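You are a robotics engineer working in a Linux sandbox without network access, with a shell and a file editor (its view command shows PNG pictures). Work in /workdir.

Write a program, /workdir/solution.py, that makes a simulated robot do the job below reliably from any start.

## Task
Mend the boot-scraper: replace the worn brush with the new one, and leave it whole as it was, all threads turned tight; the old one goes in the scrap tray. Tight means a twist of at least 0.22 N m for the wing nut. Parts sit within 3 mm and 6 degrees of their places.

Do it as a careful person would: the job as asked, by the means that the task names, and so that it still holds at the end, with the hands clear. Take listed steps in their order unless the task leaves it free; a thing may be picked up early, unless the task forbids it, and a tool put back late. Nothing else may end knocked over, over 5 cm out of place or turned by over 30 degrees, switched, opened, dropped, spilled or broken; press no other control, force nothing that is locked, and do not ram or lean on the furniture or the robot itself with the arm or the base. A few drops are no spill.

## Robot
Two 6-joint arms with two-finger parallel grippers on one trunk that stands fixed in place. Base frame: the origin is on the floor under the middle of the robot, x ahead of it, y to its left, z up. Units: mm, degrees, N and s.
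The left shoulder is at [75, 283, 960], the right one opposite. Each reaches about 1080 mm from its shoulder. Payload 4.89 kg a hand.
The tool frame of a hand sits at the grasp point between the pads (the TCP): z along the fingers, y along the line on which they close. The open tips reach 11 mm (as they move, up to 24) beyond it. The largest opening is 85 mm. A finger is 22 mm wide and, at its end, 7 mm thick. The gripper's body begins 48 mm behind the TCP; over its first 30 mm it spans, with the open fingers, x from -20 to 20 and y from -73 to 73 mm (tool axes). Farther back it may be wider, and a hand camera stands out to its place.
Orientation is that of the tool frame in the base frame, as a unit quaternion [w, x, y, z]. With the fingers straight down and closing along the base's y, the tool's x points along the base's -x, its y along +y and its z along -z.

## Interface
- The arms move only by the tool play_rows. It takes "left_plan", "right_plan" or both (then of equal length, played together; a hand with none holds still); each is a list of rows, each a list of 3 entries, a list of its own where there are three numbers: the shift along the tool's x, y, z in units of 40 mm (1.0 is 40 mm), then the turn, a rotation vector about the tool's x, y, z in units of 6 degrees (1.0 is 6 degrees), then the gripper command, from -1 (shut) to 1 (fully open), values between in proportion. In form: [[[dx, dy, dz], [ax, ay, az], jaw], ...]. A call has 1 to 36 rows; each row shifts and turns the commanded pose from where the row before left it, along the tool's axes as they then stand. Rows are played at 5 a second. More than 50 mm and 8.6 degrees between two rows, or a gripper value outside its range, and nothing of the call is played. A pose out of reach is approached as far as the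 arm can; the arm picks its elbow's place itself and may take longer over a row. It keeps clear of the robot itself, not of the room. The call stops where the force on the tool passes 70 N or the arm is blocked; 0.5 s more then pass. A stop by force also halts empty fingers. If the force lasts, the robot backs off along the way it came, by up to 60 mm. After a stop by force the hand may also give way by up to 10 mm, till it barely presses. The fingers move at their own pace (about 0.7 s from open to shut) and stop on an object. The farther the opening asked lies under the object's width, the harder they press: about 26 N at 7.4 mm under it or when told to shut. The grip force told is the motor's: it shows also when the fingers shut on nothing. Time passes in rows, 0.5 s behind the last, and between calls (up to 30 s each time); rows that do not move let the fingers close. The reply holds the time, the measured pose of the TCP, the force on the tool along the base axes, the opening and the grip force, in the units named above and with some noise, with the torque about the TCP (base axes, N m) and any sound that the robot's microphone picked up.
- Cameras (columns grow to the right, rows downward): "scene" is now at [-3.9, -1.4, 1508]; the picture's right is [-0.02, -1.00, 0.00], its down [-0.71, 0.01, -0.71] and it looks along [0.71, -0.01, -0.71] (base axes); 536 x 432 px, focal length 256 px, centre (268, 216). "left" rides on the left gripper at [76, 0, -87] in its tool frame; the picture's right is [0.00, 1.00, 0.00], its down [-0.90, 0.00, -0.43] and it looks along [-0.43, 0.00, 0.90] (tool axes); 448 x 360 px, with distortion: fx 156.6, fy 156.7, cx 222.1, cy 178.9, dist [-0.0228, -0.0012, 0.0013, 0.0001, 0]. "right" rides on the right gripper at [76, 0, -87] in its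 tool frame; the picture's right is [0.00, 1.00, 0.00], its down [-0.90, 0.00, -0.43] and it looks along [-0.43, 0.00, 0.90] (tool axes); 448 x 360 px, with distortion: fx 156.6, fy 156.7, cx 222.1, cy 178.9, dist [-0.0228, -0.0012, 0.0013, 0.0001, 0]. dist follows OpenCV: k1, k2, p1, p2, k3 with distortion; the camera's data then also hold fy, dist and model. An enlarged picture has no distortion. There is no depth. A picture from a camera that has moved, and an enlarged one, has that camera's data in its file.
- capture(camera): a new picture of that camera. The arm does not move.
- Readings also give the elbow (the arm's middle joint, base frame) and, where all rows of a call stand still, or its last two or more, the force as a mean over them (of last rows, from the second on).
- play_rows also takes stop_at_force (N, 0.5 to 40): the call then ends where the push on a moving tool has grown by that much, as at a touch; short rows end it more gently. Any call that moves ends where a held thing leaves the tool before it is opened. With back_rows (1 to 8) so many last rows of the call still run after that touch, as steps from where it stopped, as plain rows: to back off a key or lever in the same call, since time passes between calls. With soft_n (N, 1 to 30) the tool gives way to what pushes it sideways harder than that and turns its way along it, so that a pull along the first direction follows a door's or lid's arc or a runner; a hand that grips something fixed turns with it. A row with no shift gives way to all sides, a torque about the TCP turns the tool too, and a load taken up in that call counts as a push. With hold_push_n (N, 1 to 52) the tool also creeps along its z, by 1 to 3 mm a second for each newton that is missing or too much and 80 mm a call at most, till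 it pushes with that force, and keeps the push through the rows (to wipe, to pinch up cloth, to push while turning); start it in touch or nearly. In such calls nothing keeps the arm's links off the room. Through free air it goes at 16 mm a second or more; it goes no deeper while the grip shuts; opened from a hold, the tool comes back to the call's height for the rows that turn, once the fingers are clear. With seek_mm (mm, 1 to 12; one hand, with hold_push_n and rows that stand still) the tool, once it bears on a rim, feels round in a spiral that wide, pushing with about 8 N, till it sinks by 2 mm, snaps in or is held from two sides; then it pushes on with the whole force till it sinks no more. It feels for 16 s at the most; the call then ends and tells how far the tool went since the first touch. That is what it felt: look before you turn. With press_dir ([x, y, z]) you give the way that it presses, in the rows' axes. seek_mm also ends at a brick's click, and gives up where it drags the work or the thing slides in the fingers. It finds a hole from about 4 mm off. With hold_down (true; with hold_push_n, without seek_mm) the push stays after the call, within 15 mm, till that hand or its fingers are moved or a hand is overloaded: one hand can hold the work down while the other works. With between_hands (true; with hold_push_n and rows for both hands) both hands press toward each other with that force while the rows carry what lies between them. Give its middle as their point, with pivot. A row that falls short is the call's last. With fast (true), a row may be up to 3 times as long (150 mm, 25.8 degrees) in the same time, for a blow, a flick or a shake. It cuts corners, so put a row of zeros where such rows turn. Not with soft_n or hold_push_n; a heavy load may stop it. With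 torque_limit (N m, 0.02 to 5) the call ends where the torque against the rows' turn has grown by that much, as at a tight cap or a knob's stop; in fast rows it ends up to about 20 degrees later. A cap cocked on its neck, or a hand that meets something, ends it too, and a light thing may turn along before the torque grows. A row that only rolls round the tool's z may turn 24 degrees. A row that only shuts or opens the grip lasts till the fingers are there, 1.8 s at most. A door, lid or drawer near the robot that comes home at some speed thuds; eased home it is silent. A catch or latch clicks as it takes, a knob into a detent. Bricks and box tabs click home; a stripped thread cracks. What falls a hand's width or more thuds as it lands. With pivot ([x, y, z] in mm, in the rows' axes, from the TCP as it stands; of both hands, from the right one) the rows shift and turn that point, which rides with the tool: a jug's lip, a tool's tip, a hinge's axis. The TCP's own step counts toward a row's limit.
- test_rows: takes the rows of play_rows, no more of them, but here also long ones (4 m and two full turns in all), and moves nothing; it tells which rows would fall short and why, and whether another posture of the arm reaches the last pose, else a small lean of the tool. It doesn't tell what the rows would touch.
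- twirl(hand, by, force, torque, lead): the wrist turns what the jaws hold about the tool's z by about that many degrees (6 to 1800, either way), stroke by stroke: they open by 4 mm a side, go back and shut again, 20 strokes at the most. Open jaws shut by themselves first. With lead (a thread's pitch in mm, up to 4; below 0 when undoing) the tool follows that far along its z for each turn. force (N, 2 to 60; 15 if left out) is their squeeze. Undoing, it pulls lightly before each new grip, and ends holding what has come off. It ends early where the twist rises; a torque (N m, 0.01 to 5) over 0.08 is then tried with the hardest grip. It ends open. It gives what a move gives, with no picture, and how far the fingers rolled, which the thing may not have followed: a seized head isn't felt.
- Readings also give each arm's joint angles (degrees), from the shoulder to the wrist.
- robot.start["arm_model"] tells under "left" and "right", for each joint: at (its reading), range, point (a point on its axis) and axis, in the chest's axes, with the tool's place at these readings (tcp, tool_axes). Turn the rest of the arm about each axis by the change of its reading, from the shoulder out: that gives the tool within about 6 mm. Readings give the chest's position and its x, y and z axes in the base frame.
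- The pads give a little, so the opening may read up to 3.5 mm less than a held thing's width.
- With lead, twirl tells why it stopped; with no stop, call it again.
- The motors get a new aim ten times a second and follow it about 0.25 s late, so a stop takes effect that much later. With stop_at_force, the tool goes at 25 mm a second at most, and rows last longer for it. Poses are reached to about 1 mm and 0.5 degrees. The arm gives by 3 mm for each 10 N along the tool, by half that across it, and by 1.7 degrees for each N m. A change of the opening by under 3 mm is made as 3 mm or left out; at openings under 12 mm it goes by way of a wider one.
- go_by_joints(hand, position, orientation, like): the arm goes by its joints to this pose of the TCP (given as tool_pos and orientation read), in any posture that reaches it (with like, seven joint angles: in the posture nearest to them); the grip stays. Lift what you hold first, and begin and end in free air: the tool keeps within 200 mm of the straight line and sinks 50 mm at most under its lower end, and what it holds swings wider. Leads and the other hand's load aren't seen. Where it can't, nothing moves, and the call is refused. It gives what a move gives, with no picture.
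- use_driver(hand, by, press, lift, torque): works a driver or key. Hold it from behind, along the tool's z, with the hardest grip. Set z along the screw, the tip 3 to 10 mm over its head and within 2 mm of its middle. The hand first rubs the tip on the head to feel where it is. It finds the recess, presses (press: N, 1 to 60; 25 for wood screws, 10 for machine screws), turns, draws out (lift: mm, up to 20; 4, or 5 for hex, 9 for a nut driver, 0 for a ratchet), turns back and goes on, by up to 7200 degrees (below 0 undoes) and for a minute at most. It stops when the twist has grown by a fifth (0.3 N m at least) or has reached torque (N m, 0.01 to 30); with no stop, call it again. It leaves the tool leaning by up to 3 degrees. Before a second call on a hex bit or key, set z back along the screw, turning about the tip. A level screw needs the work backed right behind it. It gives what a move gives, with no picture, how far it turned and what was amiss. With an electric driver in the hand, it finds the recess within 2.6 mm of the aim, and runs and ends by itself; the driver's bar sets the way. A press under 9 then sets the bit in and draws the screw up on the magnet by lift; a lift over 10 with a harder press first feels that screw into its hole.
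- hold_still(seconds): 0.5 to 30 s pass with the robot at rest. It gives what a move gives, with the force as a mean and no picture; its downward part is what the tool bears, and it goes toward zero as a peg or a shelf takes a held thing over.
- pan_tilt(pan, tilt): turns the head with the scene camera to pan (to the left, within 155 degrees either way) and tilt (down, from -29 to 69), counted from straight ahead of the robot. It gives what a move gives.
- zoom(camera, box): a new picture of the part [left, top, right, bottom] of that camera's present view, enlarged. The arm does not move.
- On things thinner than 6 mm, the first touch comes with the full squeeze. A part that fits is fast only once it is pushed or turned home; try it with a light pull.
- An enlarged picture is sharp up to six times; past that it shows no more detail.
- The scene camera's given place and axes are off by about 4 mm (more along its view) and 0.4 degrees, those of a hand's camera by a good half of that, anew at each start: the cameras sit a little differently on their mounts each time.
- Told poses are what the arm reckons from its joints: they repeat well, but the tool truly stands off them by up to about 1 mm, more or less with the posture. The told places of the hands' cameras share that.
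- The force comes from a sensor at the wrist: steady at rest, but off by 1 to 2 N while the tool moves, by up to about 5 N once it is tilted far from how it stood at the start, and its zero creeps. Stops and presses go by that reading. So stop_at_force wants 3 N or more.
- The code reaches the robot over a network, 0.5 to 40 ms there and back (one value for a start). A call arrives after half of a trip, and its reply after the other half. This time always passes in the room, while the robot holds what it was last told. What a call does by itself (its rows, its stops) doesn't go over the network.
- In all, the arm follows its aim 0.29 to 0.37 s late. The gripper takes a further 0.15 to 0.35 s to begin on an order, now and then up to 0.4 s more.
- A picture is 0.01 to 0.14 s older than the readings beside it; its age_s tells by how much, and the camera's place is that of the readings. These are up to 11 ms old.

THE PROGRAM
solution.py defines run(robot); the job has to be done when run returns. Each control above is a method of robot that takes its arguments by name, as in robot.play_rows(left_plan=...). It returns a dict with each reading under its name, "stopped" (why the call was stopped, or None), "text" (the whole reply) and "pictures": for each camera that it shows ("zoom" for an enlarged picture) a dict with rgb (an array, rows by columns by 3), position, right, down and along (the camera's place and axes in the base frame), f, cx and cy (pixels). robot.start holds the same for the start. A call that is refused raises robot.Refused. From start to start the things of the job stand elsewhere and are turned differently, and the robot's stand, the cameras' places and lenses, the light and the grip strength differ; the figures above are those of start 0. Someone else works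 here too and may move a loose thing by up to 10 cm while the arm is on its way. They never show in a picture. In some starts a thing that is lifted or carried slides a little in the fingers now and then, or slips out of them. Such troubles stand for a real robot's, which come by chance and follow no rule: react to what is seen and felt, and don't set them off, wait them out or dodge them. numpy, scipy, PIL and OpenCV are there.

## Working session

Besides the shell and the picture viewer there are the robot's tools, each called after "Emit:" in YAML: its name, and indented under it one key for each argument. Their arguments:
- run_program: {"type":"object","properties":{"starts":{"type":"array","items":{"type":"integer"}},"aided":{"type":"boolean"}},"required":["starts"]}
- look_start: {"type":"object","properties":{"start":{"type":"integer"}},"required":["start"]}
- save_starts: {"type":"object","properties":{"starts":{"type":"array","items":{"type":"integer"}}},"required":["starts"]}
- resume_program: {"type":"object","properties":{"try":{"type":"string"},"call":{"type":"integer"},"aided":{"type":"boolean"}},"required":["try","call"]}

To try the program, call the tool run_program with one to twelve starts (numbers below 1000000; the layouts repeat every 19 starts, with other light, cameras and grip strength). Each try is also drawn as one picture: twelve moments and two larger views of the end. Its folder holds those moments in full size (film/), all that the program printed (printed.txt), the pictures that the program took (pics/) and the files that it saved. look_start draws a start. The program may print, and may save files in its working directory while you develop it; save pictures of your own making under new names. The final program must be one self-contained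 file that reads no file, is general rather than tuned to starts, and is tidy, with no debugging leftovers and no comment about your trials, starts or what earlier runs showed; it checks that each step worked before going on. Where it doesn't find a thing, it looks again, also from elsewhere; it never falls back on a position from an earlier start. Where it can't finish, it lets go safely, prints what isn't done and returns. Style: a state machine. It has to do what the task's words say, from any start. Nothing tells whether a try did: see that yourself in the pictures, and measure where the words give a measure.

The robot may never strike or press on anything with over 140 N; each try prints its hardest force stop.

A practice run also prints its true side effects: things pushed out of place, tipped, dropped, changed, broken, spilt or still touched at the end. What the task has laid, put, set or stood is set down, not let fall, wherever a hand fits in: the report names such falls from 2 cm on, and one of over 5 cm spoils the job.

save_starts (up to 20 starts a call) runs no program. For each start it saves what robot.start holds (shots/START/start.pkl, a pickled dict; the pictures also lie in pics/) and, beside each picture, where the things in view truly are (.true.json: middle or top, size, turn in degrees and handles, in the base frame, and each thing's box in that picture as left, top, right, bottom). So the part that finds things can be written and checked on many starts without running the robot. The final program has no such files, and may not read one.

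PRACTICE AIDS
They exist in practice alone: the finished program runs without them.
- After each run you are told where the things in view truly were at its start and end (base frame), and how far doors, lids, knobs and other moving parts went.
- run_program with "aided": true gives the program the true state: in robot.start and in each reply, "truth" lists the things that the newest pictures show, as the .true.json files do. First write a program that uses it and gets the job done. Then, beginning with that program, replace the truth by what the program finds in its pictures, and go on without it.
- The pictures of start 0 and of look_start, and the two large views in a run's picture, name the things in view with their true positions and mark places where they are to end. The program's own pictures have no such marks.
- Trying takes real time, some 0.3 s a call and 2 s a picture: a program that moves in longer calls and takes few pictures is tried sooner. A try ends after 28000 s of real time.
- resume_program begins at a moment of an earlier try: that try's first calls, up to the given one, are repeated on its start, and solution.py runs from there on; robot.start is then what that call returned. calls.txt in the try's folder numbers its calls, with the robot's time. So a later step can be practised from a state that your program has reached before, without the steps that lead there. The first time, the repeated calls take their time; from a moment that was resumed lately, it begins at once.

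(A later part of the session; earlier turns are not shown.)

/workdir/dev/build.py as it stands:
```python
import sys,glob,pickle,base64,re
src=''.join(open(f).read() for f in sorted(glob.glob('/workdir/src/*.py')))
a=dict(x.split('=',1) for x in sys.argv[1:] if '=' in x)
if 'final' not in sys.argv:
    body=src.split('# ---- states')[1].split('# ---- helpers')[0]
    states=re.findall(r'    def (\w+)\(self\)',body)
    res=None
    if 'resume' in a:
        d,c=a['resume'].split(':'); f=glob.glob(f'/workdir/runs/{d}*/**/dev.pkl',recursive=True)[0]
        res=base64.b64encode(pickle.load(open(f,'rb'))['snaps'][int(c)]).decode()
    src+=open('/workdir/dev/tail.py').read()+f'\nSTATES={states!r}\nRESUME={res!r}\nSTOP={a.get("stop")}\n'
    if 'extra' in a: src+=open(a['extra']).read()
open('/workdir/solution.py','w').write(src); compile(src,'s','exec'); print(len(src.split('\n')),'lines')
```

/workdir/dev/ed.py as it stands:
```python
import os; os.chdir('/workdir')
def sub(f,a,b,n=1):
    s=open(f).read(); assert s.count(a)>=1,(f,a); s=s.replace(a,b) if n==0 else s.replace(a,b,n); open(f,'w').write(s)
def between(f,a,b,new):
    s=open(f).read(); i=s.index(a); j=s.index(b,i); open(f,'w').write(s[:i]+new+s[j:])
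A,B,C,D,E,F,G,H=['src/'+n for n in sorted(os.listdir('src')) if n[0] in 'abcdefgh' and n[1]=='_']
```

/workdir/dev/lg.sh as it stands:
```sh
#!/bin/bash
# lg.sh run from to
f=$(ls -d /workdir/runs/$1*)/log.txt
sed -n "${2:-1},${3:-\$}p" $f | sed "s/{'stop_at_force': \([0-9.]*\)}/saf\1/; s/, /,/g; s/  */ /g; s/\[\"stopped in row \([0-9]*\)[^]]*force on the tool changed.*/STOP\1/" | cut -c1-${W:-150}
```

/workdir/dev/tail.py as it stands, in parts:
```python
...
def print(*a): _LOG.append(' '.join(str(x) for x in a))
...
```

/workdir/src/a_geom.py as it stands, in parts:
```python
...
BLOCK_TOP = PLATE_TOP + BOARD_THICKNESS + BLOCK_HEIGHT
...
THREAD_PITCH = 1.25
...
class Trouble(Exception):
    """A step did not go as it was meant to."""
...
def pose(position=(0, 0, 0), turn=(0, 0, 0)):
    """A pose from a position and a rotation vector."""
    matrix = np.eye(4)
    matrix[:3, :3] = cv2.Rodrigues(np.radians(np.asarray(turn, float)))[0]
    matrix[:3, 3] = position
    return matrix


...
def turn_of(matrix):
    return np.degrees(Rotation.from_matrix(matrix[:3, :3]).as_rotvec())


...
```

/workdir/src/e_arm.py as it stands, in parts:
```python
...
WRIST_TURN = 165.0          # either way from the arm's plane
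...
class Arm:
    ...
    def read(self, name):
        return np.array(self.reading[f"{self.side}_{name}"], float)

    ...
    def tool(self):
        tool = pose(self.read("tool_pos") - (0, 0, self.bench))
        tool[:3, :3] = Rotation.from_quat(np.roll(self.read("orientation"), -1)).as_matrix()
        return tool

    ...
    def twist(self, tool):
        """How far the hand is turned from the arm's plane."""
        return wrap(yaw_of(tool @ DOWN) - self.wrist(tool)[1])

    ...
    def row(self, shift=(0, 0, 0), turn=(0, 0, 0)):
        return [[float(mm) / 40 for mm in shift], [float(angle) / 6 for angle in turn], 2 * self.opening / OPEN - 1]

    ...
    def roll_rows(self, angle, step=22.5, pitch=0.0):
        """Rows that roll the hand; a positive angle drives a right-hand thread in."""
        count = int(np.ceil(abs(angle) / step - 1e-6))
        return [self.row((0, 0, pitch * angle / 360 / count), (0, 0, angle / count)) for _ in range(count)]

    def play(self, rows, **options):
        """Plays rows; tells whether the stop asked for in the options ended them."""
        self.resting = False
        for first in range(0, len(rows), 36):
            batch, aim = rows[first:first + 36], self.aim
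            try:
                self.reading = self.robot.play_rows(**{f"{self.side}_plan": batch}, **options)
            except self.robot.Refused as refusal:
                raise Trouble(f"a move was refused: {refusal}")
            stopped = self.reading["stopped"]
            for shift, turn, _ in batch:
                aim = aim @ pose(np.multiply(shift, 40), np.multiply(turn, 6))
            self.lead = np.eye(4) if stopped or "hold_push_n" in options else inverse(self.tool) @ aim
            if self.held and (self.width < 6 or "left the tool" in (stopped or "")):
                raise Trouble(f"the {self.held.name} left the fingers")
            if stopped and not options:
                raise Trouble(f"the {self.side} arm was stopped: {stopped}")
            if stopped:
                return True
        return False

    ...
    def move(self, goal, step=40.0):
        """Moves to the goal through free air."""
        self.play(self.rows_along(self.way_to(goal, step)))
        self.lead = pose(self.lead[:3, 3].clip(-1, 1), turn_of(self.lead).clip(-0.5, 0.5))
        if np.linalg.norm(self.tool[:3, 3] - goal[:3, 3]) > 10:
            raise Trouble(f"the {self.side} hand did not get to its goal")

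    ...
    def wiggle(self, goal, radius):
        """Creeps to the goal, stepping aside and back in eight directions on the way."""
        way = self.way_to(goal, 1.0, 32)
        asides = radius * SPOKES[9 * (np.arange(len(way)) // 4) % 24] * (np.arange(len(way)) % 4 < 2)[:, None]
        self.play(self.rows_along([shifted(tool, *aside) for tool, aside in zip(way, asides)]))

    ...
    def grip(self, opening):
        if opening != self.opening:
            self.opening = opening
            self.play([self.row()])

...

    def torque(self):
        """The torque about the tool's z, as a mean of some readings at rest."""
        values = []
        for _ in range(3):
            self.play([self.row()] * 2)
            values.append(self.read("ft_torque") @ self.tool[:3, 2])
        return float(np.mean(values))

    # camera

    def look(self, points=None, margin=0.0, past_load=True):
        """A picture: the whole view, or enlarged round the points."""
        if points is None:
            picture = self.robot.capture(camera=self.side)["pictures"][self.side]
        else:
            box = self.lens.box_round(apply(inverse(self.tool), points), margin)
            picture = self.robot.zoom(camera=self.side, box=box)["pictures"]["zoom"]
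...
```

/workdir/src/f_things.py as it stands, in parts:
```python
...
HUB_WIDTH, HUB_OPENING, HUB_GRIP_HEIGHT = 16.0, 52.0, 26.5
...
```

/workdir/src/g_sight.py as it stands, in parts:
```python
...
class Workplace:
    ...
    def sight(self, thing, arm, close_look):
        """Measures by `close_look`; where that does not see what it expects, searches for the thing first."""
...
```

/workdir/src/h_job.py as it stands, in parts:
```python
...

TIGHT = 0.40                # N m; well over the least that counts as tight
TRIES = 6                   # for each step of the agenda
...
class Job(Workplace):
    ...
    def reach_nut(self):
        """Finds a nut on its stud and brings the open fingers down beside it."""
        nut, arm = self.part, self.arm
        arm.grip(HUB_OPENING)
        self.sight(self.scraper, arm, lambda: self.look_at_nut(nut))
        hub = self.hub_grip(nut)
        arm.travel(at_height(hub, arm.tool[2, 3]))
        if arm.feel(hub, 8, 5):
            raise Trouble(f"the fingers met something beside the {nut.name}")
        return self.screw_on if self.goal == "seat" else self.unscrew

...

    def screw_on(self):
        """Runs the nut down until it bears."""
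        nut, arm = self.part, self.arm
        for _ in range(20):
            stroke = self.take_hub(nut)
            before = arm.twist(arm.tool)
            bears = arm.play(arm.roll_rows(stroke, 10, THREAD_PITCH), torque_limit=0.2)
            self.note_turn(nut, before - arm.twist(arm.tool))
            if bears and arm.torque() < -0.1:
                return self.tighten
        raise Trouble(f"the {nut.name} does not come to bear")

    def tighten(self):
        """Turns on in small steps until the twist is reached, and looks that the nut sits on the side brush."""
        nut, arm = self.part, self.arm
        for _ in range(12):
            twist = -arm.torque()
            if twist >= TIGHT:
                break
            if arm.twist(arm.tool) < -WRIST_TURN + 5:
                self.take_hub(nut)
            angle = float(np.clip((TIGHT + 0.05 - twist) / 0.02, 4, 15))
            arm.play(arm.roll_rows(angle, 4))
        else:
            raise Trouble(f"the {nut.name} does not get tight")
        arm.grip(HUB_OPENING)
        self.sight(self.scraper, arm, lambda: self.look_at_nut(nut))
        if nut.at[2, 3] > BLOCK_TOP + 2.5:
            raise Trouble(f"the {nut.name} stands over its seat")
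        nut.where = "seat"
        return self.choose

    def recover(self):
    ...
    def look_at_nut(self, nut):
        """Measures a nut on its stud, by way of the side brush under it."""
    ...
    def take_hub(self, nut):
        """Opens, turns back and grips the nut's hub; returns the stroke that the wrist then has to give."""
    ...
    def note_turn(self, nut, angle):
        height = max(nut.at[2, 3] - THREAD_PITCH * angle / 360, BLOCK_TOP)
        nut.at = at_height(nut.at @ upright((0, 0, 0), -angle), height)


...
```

```bash
cd /workdir && n=$(grep -n 'right wing nut>seat' runs/016_start0/log.txt | head -1 | cut -d: -f1); sed -n "76,${n}p" runs/016_start0/log.txt | grep -E 'STATE|FIT|COL|: ' | grep -v '^  #' | sed 's/  */ /g' | cut -c1-130 | tail -42; echo; dev/lg.sh 016 $n | awk 'NR<=32'; echo ...; dev/lg.sh 016 $n | tail -48
```

```text
STATE choose call 294 t470.2 right side brush>seat cpu 2
STATE put_on call 294 t470.2 right side brush>seat cpu 2
FIT pic296 stud q0.61 [785.4 -4.96 106.5 ] yaw 0.2 tilt 0.0 
FIT pic297 block q0.69 [725.42 25.64 114.35] yaw 90.0 tilt 0.5 | T side brush [725.0, 37.0] z114.0 y90.0 t0
FIT pic299 block q0.84 [785.39 -5.47 115.17] yaw 90.1 tilt 0.2 | T side brush [785.0, 6.0] z115.0 y90.0 t0
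STATE slide_down call 299 t472.8 right side brush>seat cpu 2
FIT pic302 block q0.79 [785.51 -4.66 101.34] yaw 90.1 tilt 0.5 | T side brush [785.0, 6.0] z101.0 y90.0 t0
FIT pic305 block q0.74 [784.63 -5.96 90. ] yaw 90.1 tilt 1.0 | T side brush [785.0, 6.0] z89.0 y90.0 t0
FIT pic307 block q0.60 [784.72 -5.27 43.06] yaw 90.1 tilt 0.3 | T side brush [785.0, 6.0] z43.0 y90.0 t1
FIT pic309 block q0.53 [784.64 -5.32 32.79] yaw 90.1 tilt 0.3 | T side brush [785.0, 6.0] z32.0 y90.0 t1
FIT pic314 block q0.71 [785.04 -5.15 30. ] yaw 90.1 tilt 0.0 | T side brush [785.0, 6.0] z30.0 y90.0 t0
STATE choose call 314 t498.4 right side brush>seat cpu 3
STATE pick_up call 315 t502.3 left side brush>seat cpu 3
FIT pic319 block q0.87 [647.03 175.19 -0. ] yaw -90.0 tilt 0.0 | T side brush [647.0, 164.0] z0.0 y-90.0 t0
STATE choose call 325 t518.3 left side brush>seat cpu 3
STATE put_on call 325 t518.3 left side brush>seat cpu 3
FIT pic327 stud q0.82 [785.2 204.77 106.5 ] yaw 0.2 tilt 0.0 
FIT pic328 block q0.77 [722.43 172.33 114.46] yaw -89.8 tilt 0.3 | T side brush [722.0, 161.0] z114.0 y-90.0 t0
FIT pic330 block q0.73 [785.61 204.94 115.89] yaw -89.8 tilt 0.5 | T side brush [785.0, 194.0] z116.0 y-90.0 t1
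STATE slide_down call 330 t521.0 left side brush>seat cpu 3
FIT pic333 block q0.78 [786.12 204.78 102.68] yaw -89.9 tilt 0.3 | T side brush [786.0, 194.0] z102.0 y-90.0 t0
FIT pic336 block q0.77 [785.96 204.94 91.03] yaw -89.9 tilt 0.3 | T side brush [786.0, 194.0] z91.0 y-90.0 t0
FIT pic338 block q0.65 [785.61 204.92 45.23] yaw -89.9 tilt 0.3 | T side brush [786.0, 194.0] z45.0 y-90.0 t0
FIT pic340 block q0.58 [785.46 204.97 33.8 ] yaw -90.0 tilt 0.0 | T side brush [786.0, 194.0] z34.0 y-90.0 t0
FIT pic345 block q0.65 [785.69 204.94 30. ] yaw -89.9 tilt 0.0 | T side brush [786.0, 194.0] z30.0 y-90.0 t0
STATE choose call 345 t546.9 left side brush>seat cpu 3
STATE pick_up call 346 t550.0 right wing nut>seat cpu 3

STATE pick_up call 346 t550.0 right wing nut>seat cpu 3
 #347 t552.1 r n1 p[478.6,-320.9,1079.1] y0.1 l0.2 F[-0.2,0.4,-0.5] T[-0.04,-0.04,-0.03] w85.1 
 #348 t554.5 r n9 p[646.5,-86.4,889.7] y-0.5 l0.3 F[-0.2,0.7,0.1] T[-0.07,-0.03,0.01] w85.1 
 #349 t555.7 r n3 p[647.0,-86.7,799.4] y-0.5 l0.4 F[0.1,0.2,-0.5] T[0.0,0.01,0.01] w85.1 
FIT pic350 nut q0.73 [647.68 -86.32 -0. ] yaw 89.4 tilt 0.0 | T wing nut [647.0,-87.0] z0.0 y89.0 t0
 #351 t556.7 r n1 p[647.4,-86.7,798.6] y-0.5 l0.5 F[-0.1,0.0,-0.7] T[0.02,-0.02,0.02] w85.1 
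 #352 t557.9 r n1 p[647.4,-86.7,798.5] y-0.5 l0.5 F[0.3,0.0,-0.7] T[0.01,0.04,0.01] w58.4 
 #353 t558.7 r n1 p[647.2,-86.8,791.3] y-0.3 l0.4 F[-0.3,0.3,0.8] T[-0.03,-0.03,0.01] w58.4 
 #354 t560.5 r n6 saf10 p[647.2,-86.7,764.6] y-0.3 l0.4 F[0.5,0.8,-0.2] T[-0.09,0.07,0.01] w58.4 
 #355 t562.6 r n1 p[647.2,-86.7,764.8] y-0.3 l0.4 F[0.0,0.5,-0.1] T[-0.07,-0.01,0.0] w39.7 
 #356 t564.2 r n5 p[647.0,-87.8,879.8] y-0.3 l0.4 F[0.0,0.3,0.0] T[-0.02,0.02,-0.03] w39.7 
STATE choose call 356 t564.2 right wing nut>seat cpu 3
STATE put_on call 356 t564.2 right wing nut>seat cpu 3
 #357 t567.2 r n12 p[724.4,25.0,879.5] y90.0 l0.5 F[-0.8,0.7,-0.1] T[-0.06,-0.13,0.0] w39.7 
FIT pic358 block q0.60 [785.17 -5.17 30. ] yaw 90.3 tilt 0.0 | T side brush [785.0,6.0] z30.0 y90.0 t0
FIT pic359 stud q0.59 [785.34 -4.67 106.5 ] yaw 90.3 tilt 0.0 
FIT pic360 nut q0.69 [724.96 25.51 114.46] yaw 179.4 tilt 1.3 | T wing nut [725.0,25.0] z114.0 y180.0 t1
 #361 t568.7 r n3 p[784.2,-4.9,880.3] y90.6 l1.4 F[-0.4,1.9,-0.1] T[-0.26,-0.05,0.0] w39.7 
FIT pic362 nut q0.69 [784.79 -5.23 115.26] yaw -179.5 tilt 0.5 | T wing nut [784.0,-6.0] z115.0 y-180.0 t2
STATE start_thread call 362 t568.7 right wing nut>seat cpu 4
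 #363 t569.8 r n2 p[784.0,-4.9,874.9] y90.6 l1.4 F[-0.2,0.9,-0.2] T[-0.13,-0.04,0.01] w39.7 
 #364 t571.3 r n8 saf3 p[784.3,-4.8,871.5] y90.6 l1.4 F[-0.1,0.7,-0.4] T[-0.05,-0.03,0.0] w39.7 STOP5
 #365 t574.4 r n12 {'hold_push_n': 4} p[784.7,-4.7,870.3] y-89.8 l1.1 F[-1.0,1.2,3.6] T[-0.19,0.05,0.03] w39.7 
 #366 t576.5 r n10 saf8 p[784.7,-4.7,870.3] y-89.7 l1.1 F[-0.5,1.5,-2.5] T[-0.22,0.06,-0.03] w39.7 STOP8
STATE screw_on call 366 t576.5 right wing nut>seat cpu 4
 #367 t577.8 r n1 p[784.7,-4.7,870.4] y-89.7 l1.1 F[-0.3,1.3,-0.1] T[-0.18,-0.06,-0.01] w52.5 
 #368 t581.2 r n14 p[784.8,-4.9,872.6] y-179.3 l0.2 F[0.4,1.0,0.4] T[-0.12,0.07,0.02] w52.5 
 #369 t582.6 r n1 p[784.8,-4.9,872.6] y-179.4 l0.3 F[0.4,0.2,0.5] T[-0.08,0.07,0.0] w16.3 
 #370 t586.8 r n18 {'torque_limit': 0.2} p[784.2,-4.9,871.8] y0.3 l0.3 F[-3.3,-0.3,-0.3] T[0.04,0.01,0.03] w16.3 
 #371 t588.2 r n1 p[785.0,-5.1,872.8] y0.5 l0.0 F[-0.1,0.4,-0.6] T[-0.04,0.0,-0.01] w52.5 
 #372 t590.7 r n9 p[784.9,-5.2,872.7] y-179.3 l0.3 F[0.8,1.1,-0.6] T[-0.12,0.12,-0.01] w52.5 
 #373 t592.1 r n1 p[784.8,-5.1,872.8] y-179.5 l0.3 F[0.2,1.5,-0.4] T[-0.16,0.01,-0.02] w16.3 
...
 #485 t763.3 r n1 p[784.5,-5.0,866.3] y73.5 l0.3 F[-0.1,0.9,0.3] T[-0.06,0.07,0.01] w15.2 
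 #486 t764.2 r n18 {'torque_limit': 0.2} p[784.5,-5.1,866.3] y71.3 l0.1 F[-0.6,0.8,0.0] T[-0.08,-0.07,-0.07] w15.2 ['stopped in row 2 (right hand): th
 #487 t765.2 r n2 p[784.5,-5.1,866.3] y71.4 l0.1 F[0.0,0.8,-0.3] T[-0.12,-0.03,-0.01] w15.2 
 #488 t766.2 r n2 p[784.5,-5.1,866.3] y71.4 l0.3 F[-0.9,0.5,-0.2] T[-0.07,-0.12,0.0] w15.2 
 #489 t767.2 r n2 p[784.5,-5.1,866.3] y71.4 l0.3 F[-0.2,0.8,-0.1] T[-0.07,-0.02,0.0] w15.2 
 #490 t768.7 r n1 p[784.5,-5.1,866.3] y71.4 l0.3 F[-0.2,0.9,-0.1] T[-0.1,-0.06,-0.01] w52.5 
 #491 t769.7 r n2 p[784.5,-5.1,866.3] y71.4 l0.3 F[-0.4,0.7,0.0] T[-0.07,-0.09,0.0] w52.5 
 #492 t771.1 r n1 p[784.5,-5.1,866.3] y71.4 l0.1 F[-0.3,1.1,-0.1] T[-0.16,-0.08,0.0] w15.2 
 #493 t772.0 r n18 {'torque_limit': 0.2} p[784.5,-5.0,866.2] y69.8 l0.1 F[0.7,0.3,0.3] T[0.0,0.1,-0.08] w15.2 ['stopped in row 2 (right hand): the tor
 #494 t773.0 r n2 p[784.5,-5.0,866.2] y69.9 l0.1 F[0.4,0.2,0.9] T[-0.05,0.15,-0.03] w15.2 
 #495 t774.0 r n2 p[784.5,-5.0,866.2] y70.0 l0.1 F[0.7,0.3,0.1] T[-0.07,0.04,0.0] w15.2 
 #496 t775.0 r n2 p[784.5,-5.0,866.2] y70.0 l0.1 F[0.6,0.6,0.9] T[-0.11,0.18,0.03] w15.2 
 #497 t776.5 r n1 p[784.5,-5.0,866.2] y70.0 l0.1 F[0.6,0.4,0.5] T[-0.04,0.07,0.0] w52.5 
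 #498 t777.5 r n2 p[784.5,-5.0,866.2] y69.5 l0.1 F[0.4,0.4,0.3] T[-0.02,0.05,-0.01] w52.5 
 #499 t779.1 r n1 p[784.5,-5.0,866.2] y69.5 l0.1 F[0.1,0.5,0.6] T[0.03,0.12,0.01] w15.2 
 #500 t780.0 r n18 {'torque_limit': 0.2} p[784.5,-5.0,866.2] y67.8 l0.1 F[-0.2,-0.1,-0.3] T[0.01,-0.02,-0.09] w15.2 ['stopped in row 2 (right hand): t
 #501 t781.0 r n2 p[784.5,-5.0,866.2] y68.0 l0.1 F[0.0,0.6,-0.3] T[-0.06,0.0,-0.05] w15.2 
 #502 t782.0 r n2 p[784.5,-5.0,866.2] y68.1 l0.1 F[-0.6,0.4,-0.2] T[-0.08,-0.1,-0.02] w15.2 
 #503 t783.0 r n2 p[784.5,-5.0,866.2] y68.1 l0.1 F[-0.3,0.2,-0.8] T[-0.08,-0.1,-0.01] w15.2 
 #504 t784.4 r n1 p[784.5,-5.0,866.2] y68.1 l0.1 F[-0.1,0.2,-0.5] T[-0.01,-0.01,-0.01] w52.5 
 #505 t785.5 r n2 p[784.5,-5.0,866.2] y68.1 l0.1 F[-0.4,0.4,-0.2] T[-0.03,-0.06,-0.01] w52.5 
 #506 t787.1 r n1 p[784.5,-5.0,866.2] y68.1 l0.1 F[-0.4,0.1,-0.5] T[-0.08,-0.12,-0.02] w15.2 
 #507 t787.9 r n18 {'torque_limit': 0.2} p[784.6,-5.1,865.9] y66.1 l0.1 F[0.2,0.2,-0.3] T[-0.01,0.04,-0.11] w15.2 ['stopped in row 2 (right hand): the
 #508 t789.0 r n2 p[784.6,-5.1,865.9] y66.2 l0.1 F[0.4,0.5,-0.7] T[-0.01,0.07,-0.09] w15.2 
 #509 t790.0 r n2 p[784.6,-5.1,865.9] y66.3 l0.1 F[0.3,0.4,-0.5] T[-0.02,0.07,-0.08] w15.2 
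 #510 t791.0 r n2 p[784.6,-5.1,865.9] y66.3 l0.1 F[0.0,0.5,-0.4] T[-0.03,0.12,-0.04] w15.2 
 #511 t792.6 r n1 p[784.6,-5.1,865.9] y66.3 l0.1 F[-0.1,0.3,-0.6] T[-0.02,-0.01,-0.02] w52.5 
 #512 t793.6 r n2 p[784.5,-4.8,866.9] y65.8 l0.1 F[-0.6,1.1,-0.5] T[-0.14,-0.11,-0.01] w52.5 
 #513 t795.1 r n1 p[784.5,-4.8,866.8] y65.8 l0.1 F[-0.3,0.9,-0.4] T[-0.07,0.0,-0.02] w15.2 
 #514 t795.9 r n18 {'torque_limit': 0.2} p[784.5,-4.9,866.5] y64.5 l0.1 F[-1.0,1.2,-0.2] T[-0.23,-0.11,0.02] w15.2 ['stopped in row 2 (right hand): th
 #515 t797.0 r n2 p[784.5,-4.9,866.5] y64.3 l0.1 F[-1.0,1.0,0.0] T[-0.18,-0.11,0.15] w15.2 
 #516 t798.0 r n2 p[784.5,-4.9,866.5] y64.3 l0.1 F[-0.7,1.5,0.1] T[-0.28,-0.1,0.12] w15.2 
 #517 t799.0 r n2 p[784.5,-4.9,866.5] y64.2 l0.1 F[-0.6,1.3,-0.2] T[-0.27,-0.04,0.1] w15.2 
STATE tighten call 517 t799.0 right wing nut>seat cpu 6
 #518 t800.0 r n2 p[784.5,-4.9,866.5] y64.2 l0.1 F[-1.4,1.5,-0.5] T[-0.35,-0.2,0.1] w15.2 
 #519 t801.0 r n2 p[784.5,-4.9,866.5] y64.2 l0.1 F[-1.4,1.5,-0.1] T[-0.29,-0.13,0.13] w15.2 
 #520 t802.1 r n2 p[784.5,-4.9,866.5] y64.2 l0.1 F[-1.9,1.7,0.2] T[-0.27,-0.15,0.13] w15.2 
 #521 t803.5 r n4 p[784.5,-4.7,866.4] y50.8 l0.1 F[-0.8,-0.2,-0.1] T[-0.3,-0.11,1.1] w19.5 
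 #522 t804.5 r n2 p[784.6,-4.8,866.2] y50.3 l0.1 F[-0.5,0.4,-0.7] T[-0.36,-0.12,0.79] w19.5 
 #523 t805.5 r n2 p[784.6,-4.8,866.2] y50.2 l0.1 F[-0.7,-0.1,-0.7] T[0.25,-0.08,0.74] w19.2 
 #524 t806.6 r n2 p[784.6,-4.8,866.2] y50.2 l0.1 F[-1.0,0.0,0.2] T[-0.17,-0.14,0.67] w18.9 
 #525 t807.8 r n1 p[784.6,-4.8,866.3] y49.0 l0.1 F[-0.5,1.0,-1.2] T[-0.13,-0.06,-0.02] w51.5 
 #526 t808.8 r n1 p[785.0,-5.8,900.8] y48.6 l0.1 F[0.3,0.4,-0.6] T[-0.03,0.06,-0.02] w51.5 
FIT pic527 block q0.49 [784.89 -5.18 30. ] yaw 90.0 tilt 0.0 | T side brush [785.0,6.0] z30.0 y90.0 t0
FIT pic528 nut q0.69 [784.97 -4.92 99.85] yaw 84.1 tilt 0.0 | T wing nut [785.0,-5.0] z100.0 y84.0 t0
STATE choose call 528 t808.8 right wing nut>seat cpu 7
 #529 t813.4 r n12 p[475.8,-317.0,1079.7] y-0.8 l0.1 F[0.4,0.8,-1.0] T[-0.09,0.07,-0.02] w51.5 
STATE pick_up call 529 t813.4 left wing nut>seat cpu 7
```

```bash
cd /workdir && n=$(grep -n '#373 ' runs/016_start0/log.txt | cut -d: -f1); m=$(grep -n '#485 ' runs/016_start0/log.txt | cut -d: -f1); W=135 dev/lg.sh 016 $n $m | grep -E 'torque_limit|STATE|FIT|: the f|saf|w1[0-47-9]|w[2-4]' | sed "s/{'torque_limit': 0.2}/TL/" | cut -c1-125; n=$(grep -n 'STATE recover' runs/016_start0/log.txt | cut -d: -f1); W=125 dev/lg.sh 016 $((n-14)) $((n+14))
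```

```text
 #374 t596.3 r n18 TL p[784.0,-4.9,872.3] y0.2 l0.3 F[-2.9,0.4,0.3] T[-0.12,0.09,0.03] w16.3 
 #378 t605.8 r n18 TL p[783.9,-4.6,872.4] y0.0 l0.4 F[-3.0,0.3,0.7] T[-0.1,0.12,0.03] w16.3 
 #382 t615.5 r n18 TL p[784.4,-4.9,872.2] y-0.1 l0.3 F[-3.0,0.0,0.4] T[-0.07,0.11,0.02] w16.3 
 #386 t625.2 r n18 TL p[784.1,-4.9,871.9] y-0.5 l0.3 F[-3.0,0.8,-1.2] T[-0.06,0.12,0.04] w16.3 
 #390 t635.0 r n18 TL p[783.9,-4.6,872.3] y-0.8 l0.3 F[-3.8,0.3,-0.3] T[-0.09,0.02,0.02] w16.3 
 #394 t644.4 r n18 TL p[784.0,-4.8,871.6] y-1.6 l0.3 F[-2.0,0.4,-0.6] T[-0.07,0.22,0.03] w16.3 
 #398 t654.1 r n18 TL p[784.0,-4.9,872.0] y-1.9 l0.4 F[-2.8,1.0,-1.0] T[-0.14,0.08,0.03] w16.3 
 #401 t659.4 r n1 p[785.3,-5.0,875.8] y178.2 l0.4 F[-0.2,0.9,4.3] T[-0.08,-0.01,-0.01] w4.0 
screw_on: the fingers did not get the right wing nut
STATE recover call 401 t659.4 right wing nut>seat cpu 4
 #403 t663.0 r n5 saf15 p[785.3,-5.1,895.3] y178.2 l0.4 F[0.2,0.6,-0.2] T[-0.07,0.03,-0.03] w57.9 
STATE choose call 403 t663.0 right wing nut>seat cpu 4
STATE reach_nut call 403 t663.0 right wing nut>seat cpu 4
FIT pic406 block q0.65 [784.87 -5.5 30. ] yaw 90.2 tilt 0.0 | T side brush [785.0,6.0] z30.0 y90.0 t0
FIT pic407 nut q0.72 [784.93 -5.21 100.69] yaw 178.3 tilt 0.0 | T wing nut [785.0,-5.0] z101.0 y-2.0 t0
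 #409 t669.8 r n8 saf8 p[784.3,-5.9,867.9] y178.2 l0.4 F[-0.4,0.2,0.0] T[0.0,-0.05,0.01] w52.0 
STATE screw_on call 409 t669.8 right wing nut>seat cpu 5
 #412 t676.7 r n18 TL p[784.7,-5.0,867.7] y-1.5 l0.3 F[2.0,4.6,-0.2] T[-0.15,0.13,0.04] w16.3 
 #416 t684.9 r n18 TL p[784.7,-5.7,867.5] y107.6 l0.1 F[1.3,0.4,-1.0] T[-0.06,0.16,-0.17] w15.2 ['stopped in row 8 (
 #423 t692.7 r n18 TL p[784.5,-5.4,866.7] y103.8 l0.1 F[0.6,1.4,0.5] T[-0.16,0.18,-0.26] w15.7 ['stopped in row 3 (r
 #430 t700.6 r n18 TL p[784.3,-5.0,866.6] y97.7 l0.4 F[0.0,1.2,-0.6] T[-0.1,0.05,-0.23] w15.7 ['stopped in row 3 (ri
 #437 t708.5 r n18 TL p[784.6,-5.3,866.7] y91.5 l0.3 F[-0.9,0.6,-0.4] T[-0.03,-0.08,-0.18] w15.2 ['stopped in row 3 
 #444 t716.3 r n18 TL p[784.4,-5.2,866.4] y86.8 l0.3 F[-0.2,0.0,-0.1] T[0.06,0.08,-0.21] w15.2 ['stopped in row 3 (r
 #451 t724.8 r n18 TL p[784.4,-5.2,866.4] y82.3 l0.3 F[0.3,0.7,-0.3] T[-0.08,0.05,-0.12] w15.2 ['stopped in row 3 (r
 #458 t732.6 r n18 TL p[784.4,-5.2,866.4] y79.4 l0.3 F[0.2,1.1,-0.3] T[-0.14,0.04,-0.08] w15.2 ['stopped in row 2 (r
 #465 t740.6 r n18 TL p[784.4,-5.2,866.4] y77.5 l0.1 F[-0.1,1.3,-0.4] T[-0.15,0.01,-0.08] w15.2 ['stopped in row 2 (
 #472 t748.6 r n18 TL p[784.5,-5.1,866.3] y76.4 l0.1 F[-0.3,1.2,-0.3] T[-0.15,-0.04,-0.1] w15.2 ['stopped in row 2 (
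 #479 t756.4 r n18 TL p[784.5,-5.1,866.3] y73.3 l0.1 F[0.6,1.2,0.0] T[-0.13,0.08,-0.08] w15.2 ['stopped in row 2 (ri
 #389 t630.6 r n1 p[785.3,-4.9,872.8] y179.5 l0.0 F[0.2,0.4,0.3] T[-0.1,0.05,-0.02] w16.3 
 #390 t635.0 r n18 {'torque_limit': 0.2} p[783.9,-4.6,872.3] y-0.8 l0.3 F[-3.8,0.3,-0.3] T[-0.09,0.02,0.02] w16.3 
 #391 t636.4 r n1 p[785.2,-4.7,872.7] y-0.9 l0.3 F[0.0,0.6,-1.1] T[-0.06,0.01,-0.01] w52.5 
 #392 t638.8 r n9 p[785.1,-4.7,872.6] y179.1 l0.4 F[0.2,0.6,-0.6] T[-0.07,0.02,-0.01] w52.5 
 #393 t640.2 r n1 p[785.0,-4.8,872.5] y178.9 l0.3 F[-0.4,0.3,0.2] T[-0.05,-0.06,-0.03] w16.3 
 #394 t644.4 r n18 {'torque_limit': 0.2} p[784.0,-4.8,871.6] y-1.6 l0.3 F[-2.0,0.4,-0.6] T[-0.07,0.22,0.03] w16.3 
 #395 t645.9 r n1 p[785.1,-4.8,872.9] y-1.0 l0.3 F[0.2,0.9,-1.0] T[-0.12,0.01,-0.01] w52.5 
 #396 t648.3 r n9 p[784.9,-4.9,872.7] y178.3 l0.0 F[-0.4,1.7,-0.9] T[-0.21,-0.05,-0.02] w52.5 
 #397 t649.9 r n1 p[785.0,-4.9,872.7] y178.4 l0.2 F[-0.1,2.3,-0.7] T[-0.14,-0.05,-0.02] w16.3 
 #398 t654.1 r n18 {'torque_limit': 0.2} p[784.0,-4.9,872.0] y-1.9 l0.4 F[-2.8,1.0,-1.0] T[-0.14,0.08,0.03] w16.3 
 #399 t655.5 r n1 p[785.2,-5.0,872.8] y-1.6 l0.2 F[0.3,1.2,-0.2] T[-0.15,0.03,-0.02] w52.5 
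 #400 t658.0 r n9 p[785.0,-5.2,872.5] y178.2 l0.3 F[-0.1,1.2,-0.7] T[-0.14,-0.01,-0.03] w52.5 
 #401 t659.4 r n1 p[785.3,-5.0,875.8] y178.2 l0.4 F[-0.2,0.9,4.3] T[-0.08,-0.01,-0.01] w4.0 
screw_on: the fingers did not get the right wing nut
STATE recover call 401 t659.4 right wing nut>seat cpu 4
 #402 t661.4 r n1 p[785.3,-5.1,875.7] y178.2 l0.4 F[0.0,0.5,-0.6] T[-0.05,-0.01,-0.01] w57.9 
 #403 t663.0 r n5 saf15 p[785.3,-5.1,895.3] y178.2 l0.4 F[0.2,0.6,-0.2] T[-0.07,0.03,-0.03] w57.9 
STATE choose call 403 t663.0 right wing nut>seat cpu 4
STATE reach_nut call 403 t663.0 right wing nut>seat cpu 4
 #404 t664.3 r n1 p[785.3,-5.2,895.3] y178.2 l0.4 F[0.2,0.4,-0.2] T[-0.04,0.02,-0.03] w52.0 
 #405 t665.1 r n1 p[785.1,-5.1,905.4] y178.2 l0.4 F[0.2,0.4,-0.6] T[-0.01,0.02,-0.05] w52.0 
FIT pic406 block q0.65 [784.87 -5.5 30. ] yaw 90.2 tilt 0.0 | T side brush [785.0,6.0] z30.0 y90.0 t0
FIT pic407 nut q0.72 [784.93 -5.21 100.69] yaw 178.3 tilt 0.0 | T wing nut [785.0,-5.0] z101.0 y-2.0 t0
 #408 t667.6 r n1 p[784.2,-5.0,906.4] y178.2 l0.4 F[0.4,1.0,-1.3] T[-0.1,0.04,-0.04] w52.0 
 #409 t669.8 r n8 saf8 p[784.3,-5.9,867.9] y178.2 l0.4 F[-0.4,0.2,0.0] T[0.0,-0.05,0.01] w52.0 
STATE screw_on call 409 t669.8 right wing nut>seat cpu 5
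 #410 t670.8 r n2 p[784.3,-6.0,868.1] y178.2 l0.4 F[-0.1,0.3,0.0] T[-0.01,-0.02,0.0] w52.0 
 #411 t672.5 r n1 p[784.4,-5.0,868.0] y178.3 l0.4 F[-0.6,3.2,1.3] T[-0.01,-0.13,0.0] w16.3 
 #412 t676.7 r n18 {'torque_limit': 0.2} p[784.7,-5.0,867.7] y-1.5 l0.3 F[2.0,4.6,-0.2] T[-0.15,0.13,0.04] w16.3 
```

```bash
cd /workdir && python3 - <<'E'
import sys; sys.path.insert(0,'/workdir/dev')
from ed import *
sub(E,'''    def play(self, rows, **options):
        """Plays rows; tells whether the stop asked for in the options ended them."""''','''    def play(self, rows, pressing=False, **options):
        """Plays rows; tells whether the stop asked for in the options ended them.

        Unless the hand ends `pressing` on something, the aim is known to lie close by the tool.
        """''')
sub(E,'''            if self.held and (self.width''','''            if not pressing:
                self.lead = pose(0.7 * self.lead[:3, 3].clip(-1, 1), 0.7 * turn_of(self.lead).clip(-0.5, 0.5))
            if self.held and (self.width''')
sub(E,'''        self.lead = pose(self.lead[:3, 3].clip(-1, 1), turn_of(self.lead).clip(-0.5, 0.5))
''','')
sub(E,'''for tool, aside in zip(way, asides)]))''','''for tool, aside in zip(way, asides)]), pressing=True)''')
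between(E,'    def torque(self):','    # camera','''    def wring(self, angle):
        """Rolls the hand a little further in, and tells the torque with which it is then held back."""
        self.play(self.roll_rows(angle) + [self.row()] * 3, pressing=True)
        return -float(self.read("ft_torque") @ self.tool[:3, 2])

''')
between(H,'    def screw_on(self):','        arm.grip(HUB_OPENING)\n        self.sight(self.scraper, arm, lambda: self.look_at_nut(nut))\n        if nut.at','''    def screw_on(self):
        """Runs the nut down until it bears, slowly for the last turn."""
        nut, arm = self.part, self.arm
        for _ in range(16):
            stroke = self.take_hub(nut)
            before, step = arm.twist(arm.tool), 10 if nut.at[2, 3] > BLOCK_TOP + THREAD_PITCH else 5
            bears = arm.play(arm.roll_rows(stroke, step, THREAD_PITCH), torque_limit=0.2)
            self.note_turn(nut, before - arm.twist(arm.tool))
            if bears:
                return self.tighten
        raise Trouble(f"the {nut.name} does not come to bear")

    def tighten(self):
        """Turns on in small steps until the twist is reached, and looks that the nut sits on the side brush."""
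        nut, arm = self.part, self.arm
        if arm.twist(arm.tool) < 70 - WRIST_TURN:
            self.take_hub(nut)
        twists = [0.0, 0.0]
        while min(twists[-2:]) < TIGHT:
            if len(twists) > 40 or arm.twist(arm.tool) < -WRIST_TURN or len(twists) > 12 and max(twists) < 0.12:
                raise Trouble(f"the {nut.name} does not get tight")
            twists.append(arm.wring(4 if twists[-1] < 0.2 else 2 if twists[-1] < TIGHT else 0.5))
''')
sub(H,'''        nut.where = "seat"
''','''        nut.where = "seat"
        print(f"The {nut.name} is tight: {max(twists):.2f} N m.")
''')
sub(H,'TIGHT = 0.40','TIGHT = 0.38')
E
python3 dev/build.py
```

```text
1545 lines
```

Emit:
run_program:
  starts: [1,2,3,4,5,6]
  aided: true

```text
start 1: the program ran to its end; ended at 914 s after 535 calls; force stops 0; side effects: none; picture: runs/017_start1/film.png
truly, at the start (base frame, mm): new brush middle [894.0, -306.0, 761.0], turned 91.0 degrees; side brush middle [785.0, 43.0, 805.0], turned -90.0 degrees; side brush middle [785.0, -143.0, 805.0], turned 90.0 degrees; wing nut middle [785.0, 55.0, 851.0], turned -90.0 degrees; wing nut middle [785.0, -155.0, 851.0], turned -90.0 degrees; worn brush middle [785.0, -50.0, 773.0], turned -90.0 degrees; boots scrap top [805.0, 250.0, 744.0], turned 0.0 degrees
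truly, at the end (base frame, mm): new brush middle [786.0, -52.0, 773.0], turned 90.0 degrees; side brush middle [787.0, 42.0, 805.0], turned -91.0 degrees; side brush middle [785.0, -146.0, 805.0], turned 89.0 degrees; wing nut middle [786.0, 54.0, 851.0], turned -70.0 degrees; wing nut middle [784.0, -156.0, 851.0], turned 110.0 degrees; worn brush middle [807.0, 248.0, 765.0], turned 180.0 degrees; boots scrap top [805.0, 250.0, 744.0], turned 0.0 degrees
The left wing nut is tight: 0.50 N m.
The right wing nut is tight: 0.43 N m.
Done: the new brush is in, both wing nuts are tight and the worn brush is in the scrap tray.

start 2: the program ran to its end; ended at 918 s after 535 calls; force stops 0; side effects: none; picture: runs/017_start2/film.png
truly, at the start (base frame, mm): new brush middle [755.0, -522.0, 761.0], turned -99.0 degrees; side brush middle [735.0, -7.0, 805.0], turned -90.0 degrees; side brush middle [735.0, -193.0, 805.0], turned 90.0 degrees; wing nut middle [735.0, 5.0, 851.0], turned -90.0 degrees; wing nut middle [735.0, -205.0, 851.0], turned -90.0 degrees; worn brush middle [735.0, -100.0, 773.0], turned -90.0 degrees; boots scrap top [755.0, 200.0, 744.0], turned 0.0 degrees; scrap tray middle [755.0, 200.0, 755.0], turned 0.0 degrees; boot-scraper base middle [722.0, -100.0, 793.0], turned -90.0 degrees
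truly, at the end (base frame, mm): new brush middle [734.0, -101.0, 773.0], turned -90.0 degrees; side brush middle [735.0, -7.0, 805.0], turned -90.0 degrees; side brush middle [734.0, -195.0, 805.0], turned 90.0 degrees; wing nut middle [734.0, 5.0, 851.0], turned -69.0 degrees; wing nut middle [734.0, -205.0, 851.0], turned 108.0 degrees; worn brush middle [758.0, 200.0, 765.0], turned 180.0 degrees; boots scrap top [755.0, 200.0, 744.0], turned 0.0 degrees; scrap tray middle [755.0, 200.0, 755.0], turned 0.0 degrees
The left wing nut is tight: 0.45 N m.
The right wing nut is tight: 0.54 N m.
Done: the new brush is in, both wing nuts are tight and the worn brush is in the scrap tray.

start 3: the program ran to its end; ended at 498 s after 315 calls; force stops 0; side effects: none; picture: runs/017_start3/film.png
truly, at the start (base frame, mm): new brush middle [883.0, -195.0, 761.0], turned 176.0 degrees; side brush middle [885.0, 143.0, 805.0], turned -90.0 degrees; side brush middle [885.0, -43.0, 805.0], turned 90.0 degrees; wing nut middle [885.0, 155.0, 851.0], turned -90.0 degrees; wing nut middle [885.0, -55.0, 851.0], turned -90.0 degrees; worn brush middle [885.0, 50.0, 773.0], turned -90.0 degrees; boots scrap top [905.0, 350.0, 744.0], turned 0.0 degrees
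truly, at the end (base frame, mm): new brush middle [883.0, -198.0, 761.0], turned 177.0 degrees; side brush middle [748.0, 111.0, 775.0], turned -90.0 degrees; side brush middle [746.0, -14.0, 775.0], turned 90.0 degrees; wing nut middle [800.0, 244.0, 751.0], turned 0.0 degrees; wing nut middle [788.0, -125.0, 751.0], turned 0.0 degrees; worn brush middle [910.0, 348.0, 765.0], turned 180.0 degrees; boots scrap top [905.0, 350.0, 744.0], turned 0.0 degrees
pick_up: the right hand did not get to its goal
pick_up: the right hand did not get to its goal
pick_up: the right hand did not get to its goal
pick_up: the right hand did not get to its goal
pick_up: the right hand did not get to its goal
pick_up: the right hand did not get to its goal
Not done: new brush to the seat; right side brush to the seat; left side brush to the seat; left wing nut to the seat; right wing nut to the seat

start 4: the program ran to its end; ended at 950 s after 542 calls; force stops 0; side effects: none; picture: runs/017_start4/film.png
truly, at the start (base frame, mm): new brush middle [721.0, -276.0, 761.0], turned 24.0 degrees; side brush middle [685.0, 93.0, 805.0], turned -90.0 degrees; side brush middle [685.0, -93.0, 805.0], turned 90.0 degrees; wing nut middle [685.0, 105.0, 851.0], turned -90.0 degrees; wing nut middle [685.0, -105.0, 851.0], turned -90.0 degrees; worn brush middle [685.0, 0.0, 773.0], turned -90.0 degrees; boots scrap top [705.0, 300.0, 744.0], turned 0.0 degrees; scrap tray middle [705.0, 300.0, 755.0], turned 0.0 degrees; boot-scraper base middle [672.0, 0.0, 793.0], turned -90.0 degrees
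truly, at the end (base frame, mm): new brush middle [685.0, 2.0, 773.0], turned -90.0 degrees; side brush middle [685.0, 96.0, 805.0], turned -90.0 degrees; side brush middle [684.0, -91.0, 805.0], turned 90.0 degrees; wing nut middle [686.0, 108.0, 851.0], turned -76.0 degrees; wing nut middle [684.0, -102.0, 851.0], turned 112.0 degrees; worn brush middle [708.0, 300.0, 765.0], turned -180.0 degrees; boots scrap top [705.0, 300.0, 744.0], turned 0.0 degrees; scrap tray middle [705.0, 300.0, 755.0], turned 0.0 degrees
lay_down: the left side brush left the fingers
recover: the left side brush left the fingers
The left wing nut is tight: 0.49 N m.
The right wing nut is tight: 0.47 N m.
Done: the new brush is in, both wing nuts are tight and the worn brush is in the scrap tray.

start 5: the program ran to its end; ended at 913 s after 532 calls; force stops 0; side effects: none; picture: runs/017_start5/film.png
truly, at the start (base frame, mm): new brush middle [692.0, -373.0, 761.0], turned -13.0 degrees; side brush middle [735.0, -7.0, 805.0], turned -90.0 degrees; side brush middle [735.0, -193.0, 805.0], turned 90.0 degrees; wing nut middle [735.0, 5.0, 851.0], turned -90.0 degrees; wing nut middle [735.0, -205.0, 851.0], turned -90.0 degrees; worn brush middle [735.0, -100.0, 773.0], turned -90.0 degrees; boots scrap top [755.0, 200.0, 744.0], turned 0.0 degrees; boot-scraper base middle [722.0, -100.0, 793.0], turned -90.0 degrees; scrap tray middle [755.0, 200.0, 755.0], turned 0.0 degrees
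truly, at the end (base frame, mm): new brush middle [736.0, -100.0, 773.0], turned -90.0 degrees; side brush middle [735.0, -7.0, 805.0], turned -90.0 degrees; side brush middle [736.0, -194.0, 805.0], turned 90.0 degrees; wing nut middle [734.0, 5.0, 851.0], turned -70.0 degrees; wing nut middle [736.0, -205.0, 851.0], turned 90.0 degrees; worn brush middle [758.0, 198.0, 765.0], turned 180.0 degrees; boots scrap top [755.0, 200.0, 744.0], turned 0.0 degrees; scrap tray middle [755.0, 200.0, 755.0], turned 0.0 degrees
The left wing nut is tight: 0.43 N m.
The right wing nut is tight: 0.54 N m.
Done: the new brush is in, both wing nuts are tight and the worn brush is in the scrap tray.

start 6: the program ran to its end; ended at 803 s after 514 calls; force stops 0; side effects: none; picture: runs/017_start6/film.png
truly, at the start (base frame, mm): new brush middle [811.0, -440.0, 761.0], turned -164.0 degrees; side brush middle [785.0, -7.0, 805.0], turned -90.0 degrees; side brush middle [785.0, -193.0, 805.0], turned 90.0 degrees; wing nut middle [785.0, 5.0, 851.0], turned -90.0 degrees; wing nut middle [785.0, -205.0, 851.0], turned -90.0 degrees; worn brush middle [785.0, -100.0, 773.0], turned -90.0 degrees; boots scrap top [805.0, 200.0, 744.0], turned 0.0 degrees; scrap tray middle [805.0, 200.0, 755.0], turned 0.0 degrees; boot-scraper base middle [772.0, -100.0, 793.0], turned -90.0 degrees
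truly, at the end (base frame, mm): new brush middle [786.0, -101.0, 773.0], turned 90.0 degrees; side brush middle [902.0, 200.0, 797.0], turned -177.0 degrees; side brush middle [785.0, -194.0, 805.0], turned 90.0 degrees; wing nut middle [700.0, 95.0, 751.0], turned 0.0 degrees; wing nut middle [701.0, -296.0, 751.0], turned 0.0 degrees; worn brush middle [808.0, 199.0, 765.0], turned 180.0 degrees; boots scrap top [805.0, 200.0, 744.0], turned 0.0 degrees
pick_up: the left side brush left the fingers
recover: the left side brush left the fingers
pick_up: the new brush left the fingers
recover: the new brush left the fingers
pick_up: the left side brush is not to be seen
pick_up: the left side brush is not to be seen
pick_up: the left side brush is not to be seen
pick_up: the left side brush is not to be seen
pick_up: the left side brush is not to be seen
pick_up: the left hand did not get to its goal
Not done: left side brush to the seat; left wing nut to the seat; right wing nut to the seat
```

```bash
ls /workdir/runs
```

```text
002_start0
003_start0
004_start0
005_start0
006_start0
007_start0
008_start0
009_start0
010_start0
011_start0
012_start0
013_start0
014_start0
015_start0
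016_start0
017_start1
017_start2
017_start3
017_start4
017_start5
017_start6
```

```bash
cd /workdir && for s in 5; do grep -n 'STATE tighten' runs/017_start$s/log.txt | cut -d: -f1 | while read n; do W=118 dev/lg.sh 017_start$s $((n-2)) $((n+32)) | sed '/STATE choose/,$d' | sed 's/p\[[^]]*\] //; s/F\[[^]]*\] //'; echo; done; done
```

```text
 #436 t724.4 l n1 y-1.0 l0.4 T[0.14,-0.04,0.02] w16.3 
 #437 t728.5 l n36 {'torque_limit': 0.2} y-73.9 l0.2 T[0.03,-0.06,-0.18] w15.1 ['st
STATE tighten call 437 t728.5 left wing nut>seat cpu 15
 #438 t729.9 l n4 y-76.9 l0.1 T[0.04,0.05,0.18] w15.1 
 #439 t731.4 l n4 y-81.0 l0.2 T[-0.07,-0.17,0.24] w15.1 
 #440 t732.8 l n4 y-83.0 l0.2 T[-0.01,-0.15,0.28] w15.6 
 #441 t734.2 l n4 y-85.2 l0.2 T[0.11,0.01,0.29] w15.6 
 #442 t735.6 l n4 y-86.9 l0.2 T[0.17,0.22,0.29] w15.6 
 #443 t737.0 l n4 y-88.9 l0.2 T[-0.05,-0.14,0.31] w15.6 
 #444 t738.5 l n4 y-90.9 l0.1 T[-0.18,-0.27,0.35] w15.6 
 #445 t739.9 l n4 y-92.9 l0.1 T[0.06,0.03,0.41] w15.6 
 #446 t741.3 l n4 y-93.4 l0.1 T[0.16,0.13,0.31] w15.6 
 #447 t742.7 l n4 y-95.3 l0.1 T[-0.09,-0.26,0.37] w15.6 
 #448 t744.1 l n4 y-97.1 l0.1 T[-0.2,-0.3,0.43] w15.6 
 #449 t745.6 l n4 y-97.5 l0.1 T[0.21,0.12,0.4] w15.6 
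 #450 t747.0 l n1 y-98.6 l0.1 T[0.09,-0.08,0.0] w51.6 
 #451 t748.0 l n1 y-98.1 l0.3 T[0.04,-0.04,0.01] w51.6 
FIT pic452 block q0.58 [734.32 4.76 30. ] yaw -89.7 tilt 0.0 | T side brush [735.0,-6.0] z30.0 y-90.0 t0
FIT pic453 nut q0.77 [733.7 5.44 100.78] yaw -70.6 tilt 0.0 | T wing nut [734.0,5.0] z100.0 y-71.0 t0
The left wing nut is tight: 0.43 N m.

 #513 t879.2 r n1 y22.1 l0.4 T[0.08,-0.05,-0.01] w16.3 
 #514 t885.9 r n36 {'torque_limit': 0.2} y-92.5 l0.2 T[0.11,0.02,-0.11] w15.1 ['
STATE tighten call 514 t885.9 right wing nut>seat cpu 17
 #515 t887.3 r n1 y-92.3 l0.2 T[0.08,0.01,-0.01] w52.4 
 #516 t889.7 r n9 y87.7 l0.2 T[0.13,-0.06,-0.01] w52.4 
 #517 t891.3 r n1 y87.7 l0.1 T[0.18,0.03,-0.04] w15.1 
 #518 t892.8 r n4 y83.9 l0.1 T[0.14,-0.2,0.18] w15.1 
 #519 t894.2 r n4 y79.8 l0.1 T[0.18,0.02,0.18] w15.1 
 #520 t895.6 r n4 y76.0 l0.2 T[0.24,0.07,0.18] w15.6 
 #521 t897.0 r n4 y72.2 l0.1 T[0.25,0.08,0.26] w15.6 
 #522 t898.4 r n4 y70.0 l0.2 T[0.32,0.11,0.25] w15.6 
 #523 t899.9 r n4 y68.2 l0.3 T[0.38,0.15,0.3] w15.6 
 #524 t901.3 r n4 y66.2 l0.2 T[0.27,0.14,0.3] w15.6 
 #525 t902.7 r n4 y64.3 l0.2 T[0.37,0.08,0.33] w15.6 
 #526 t904.1 r n4 y62.4 l0.2 T[-0.12,-0.12,0.54] w15.6 
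 #527 t905.5 r n4 y62.0 l0.3 T[-0.15,-0.12,0.52] w15.6 
 #528 t907.0 r n1 y60.9 l0.4 T[0.16,0.03,0.0] w51.6 
 #529 t907.9 r n1 y60.9 l0.4 T[0.1,-0.03,0.0] w51.6 
FIT pic530 block q0.46 [ 736.88 -205.03 30. ] yaw 90.2 tilt 0.0 | T side brush [736.0,-194.0] z30.0 y90.0 t0
FIT pic531 nut q0.64 [ 736.04 -204.71 100.07] yaw 89.7 tilt 0.0 | T wing nut [736.0,-205.0] z100.0 y90.0 t0
The right wing nut is tight: 0.54 N m.
```

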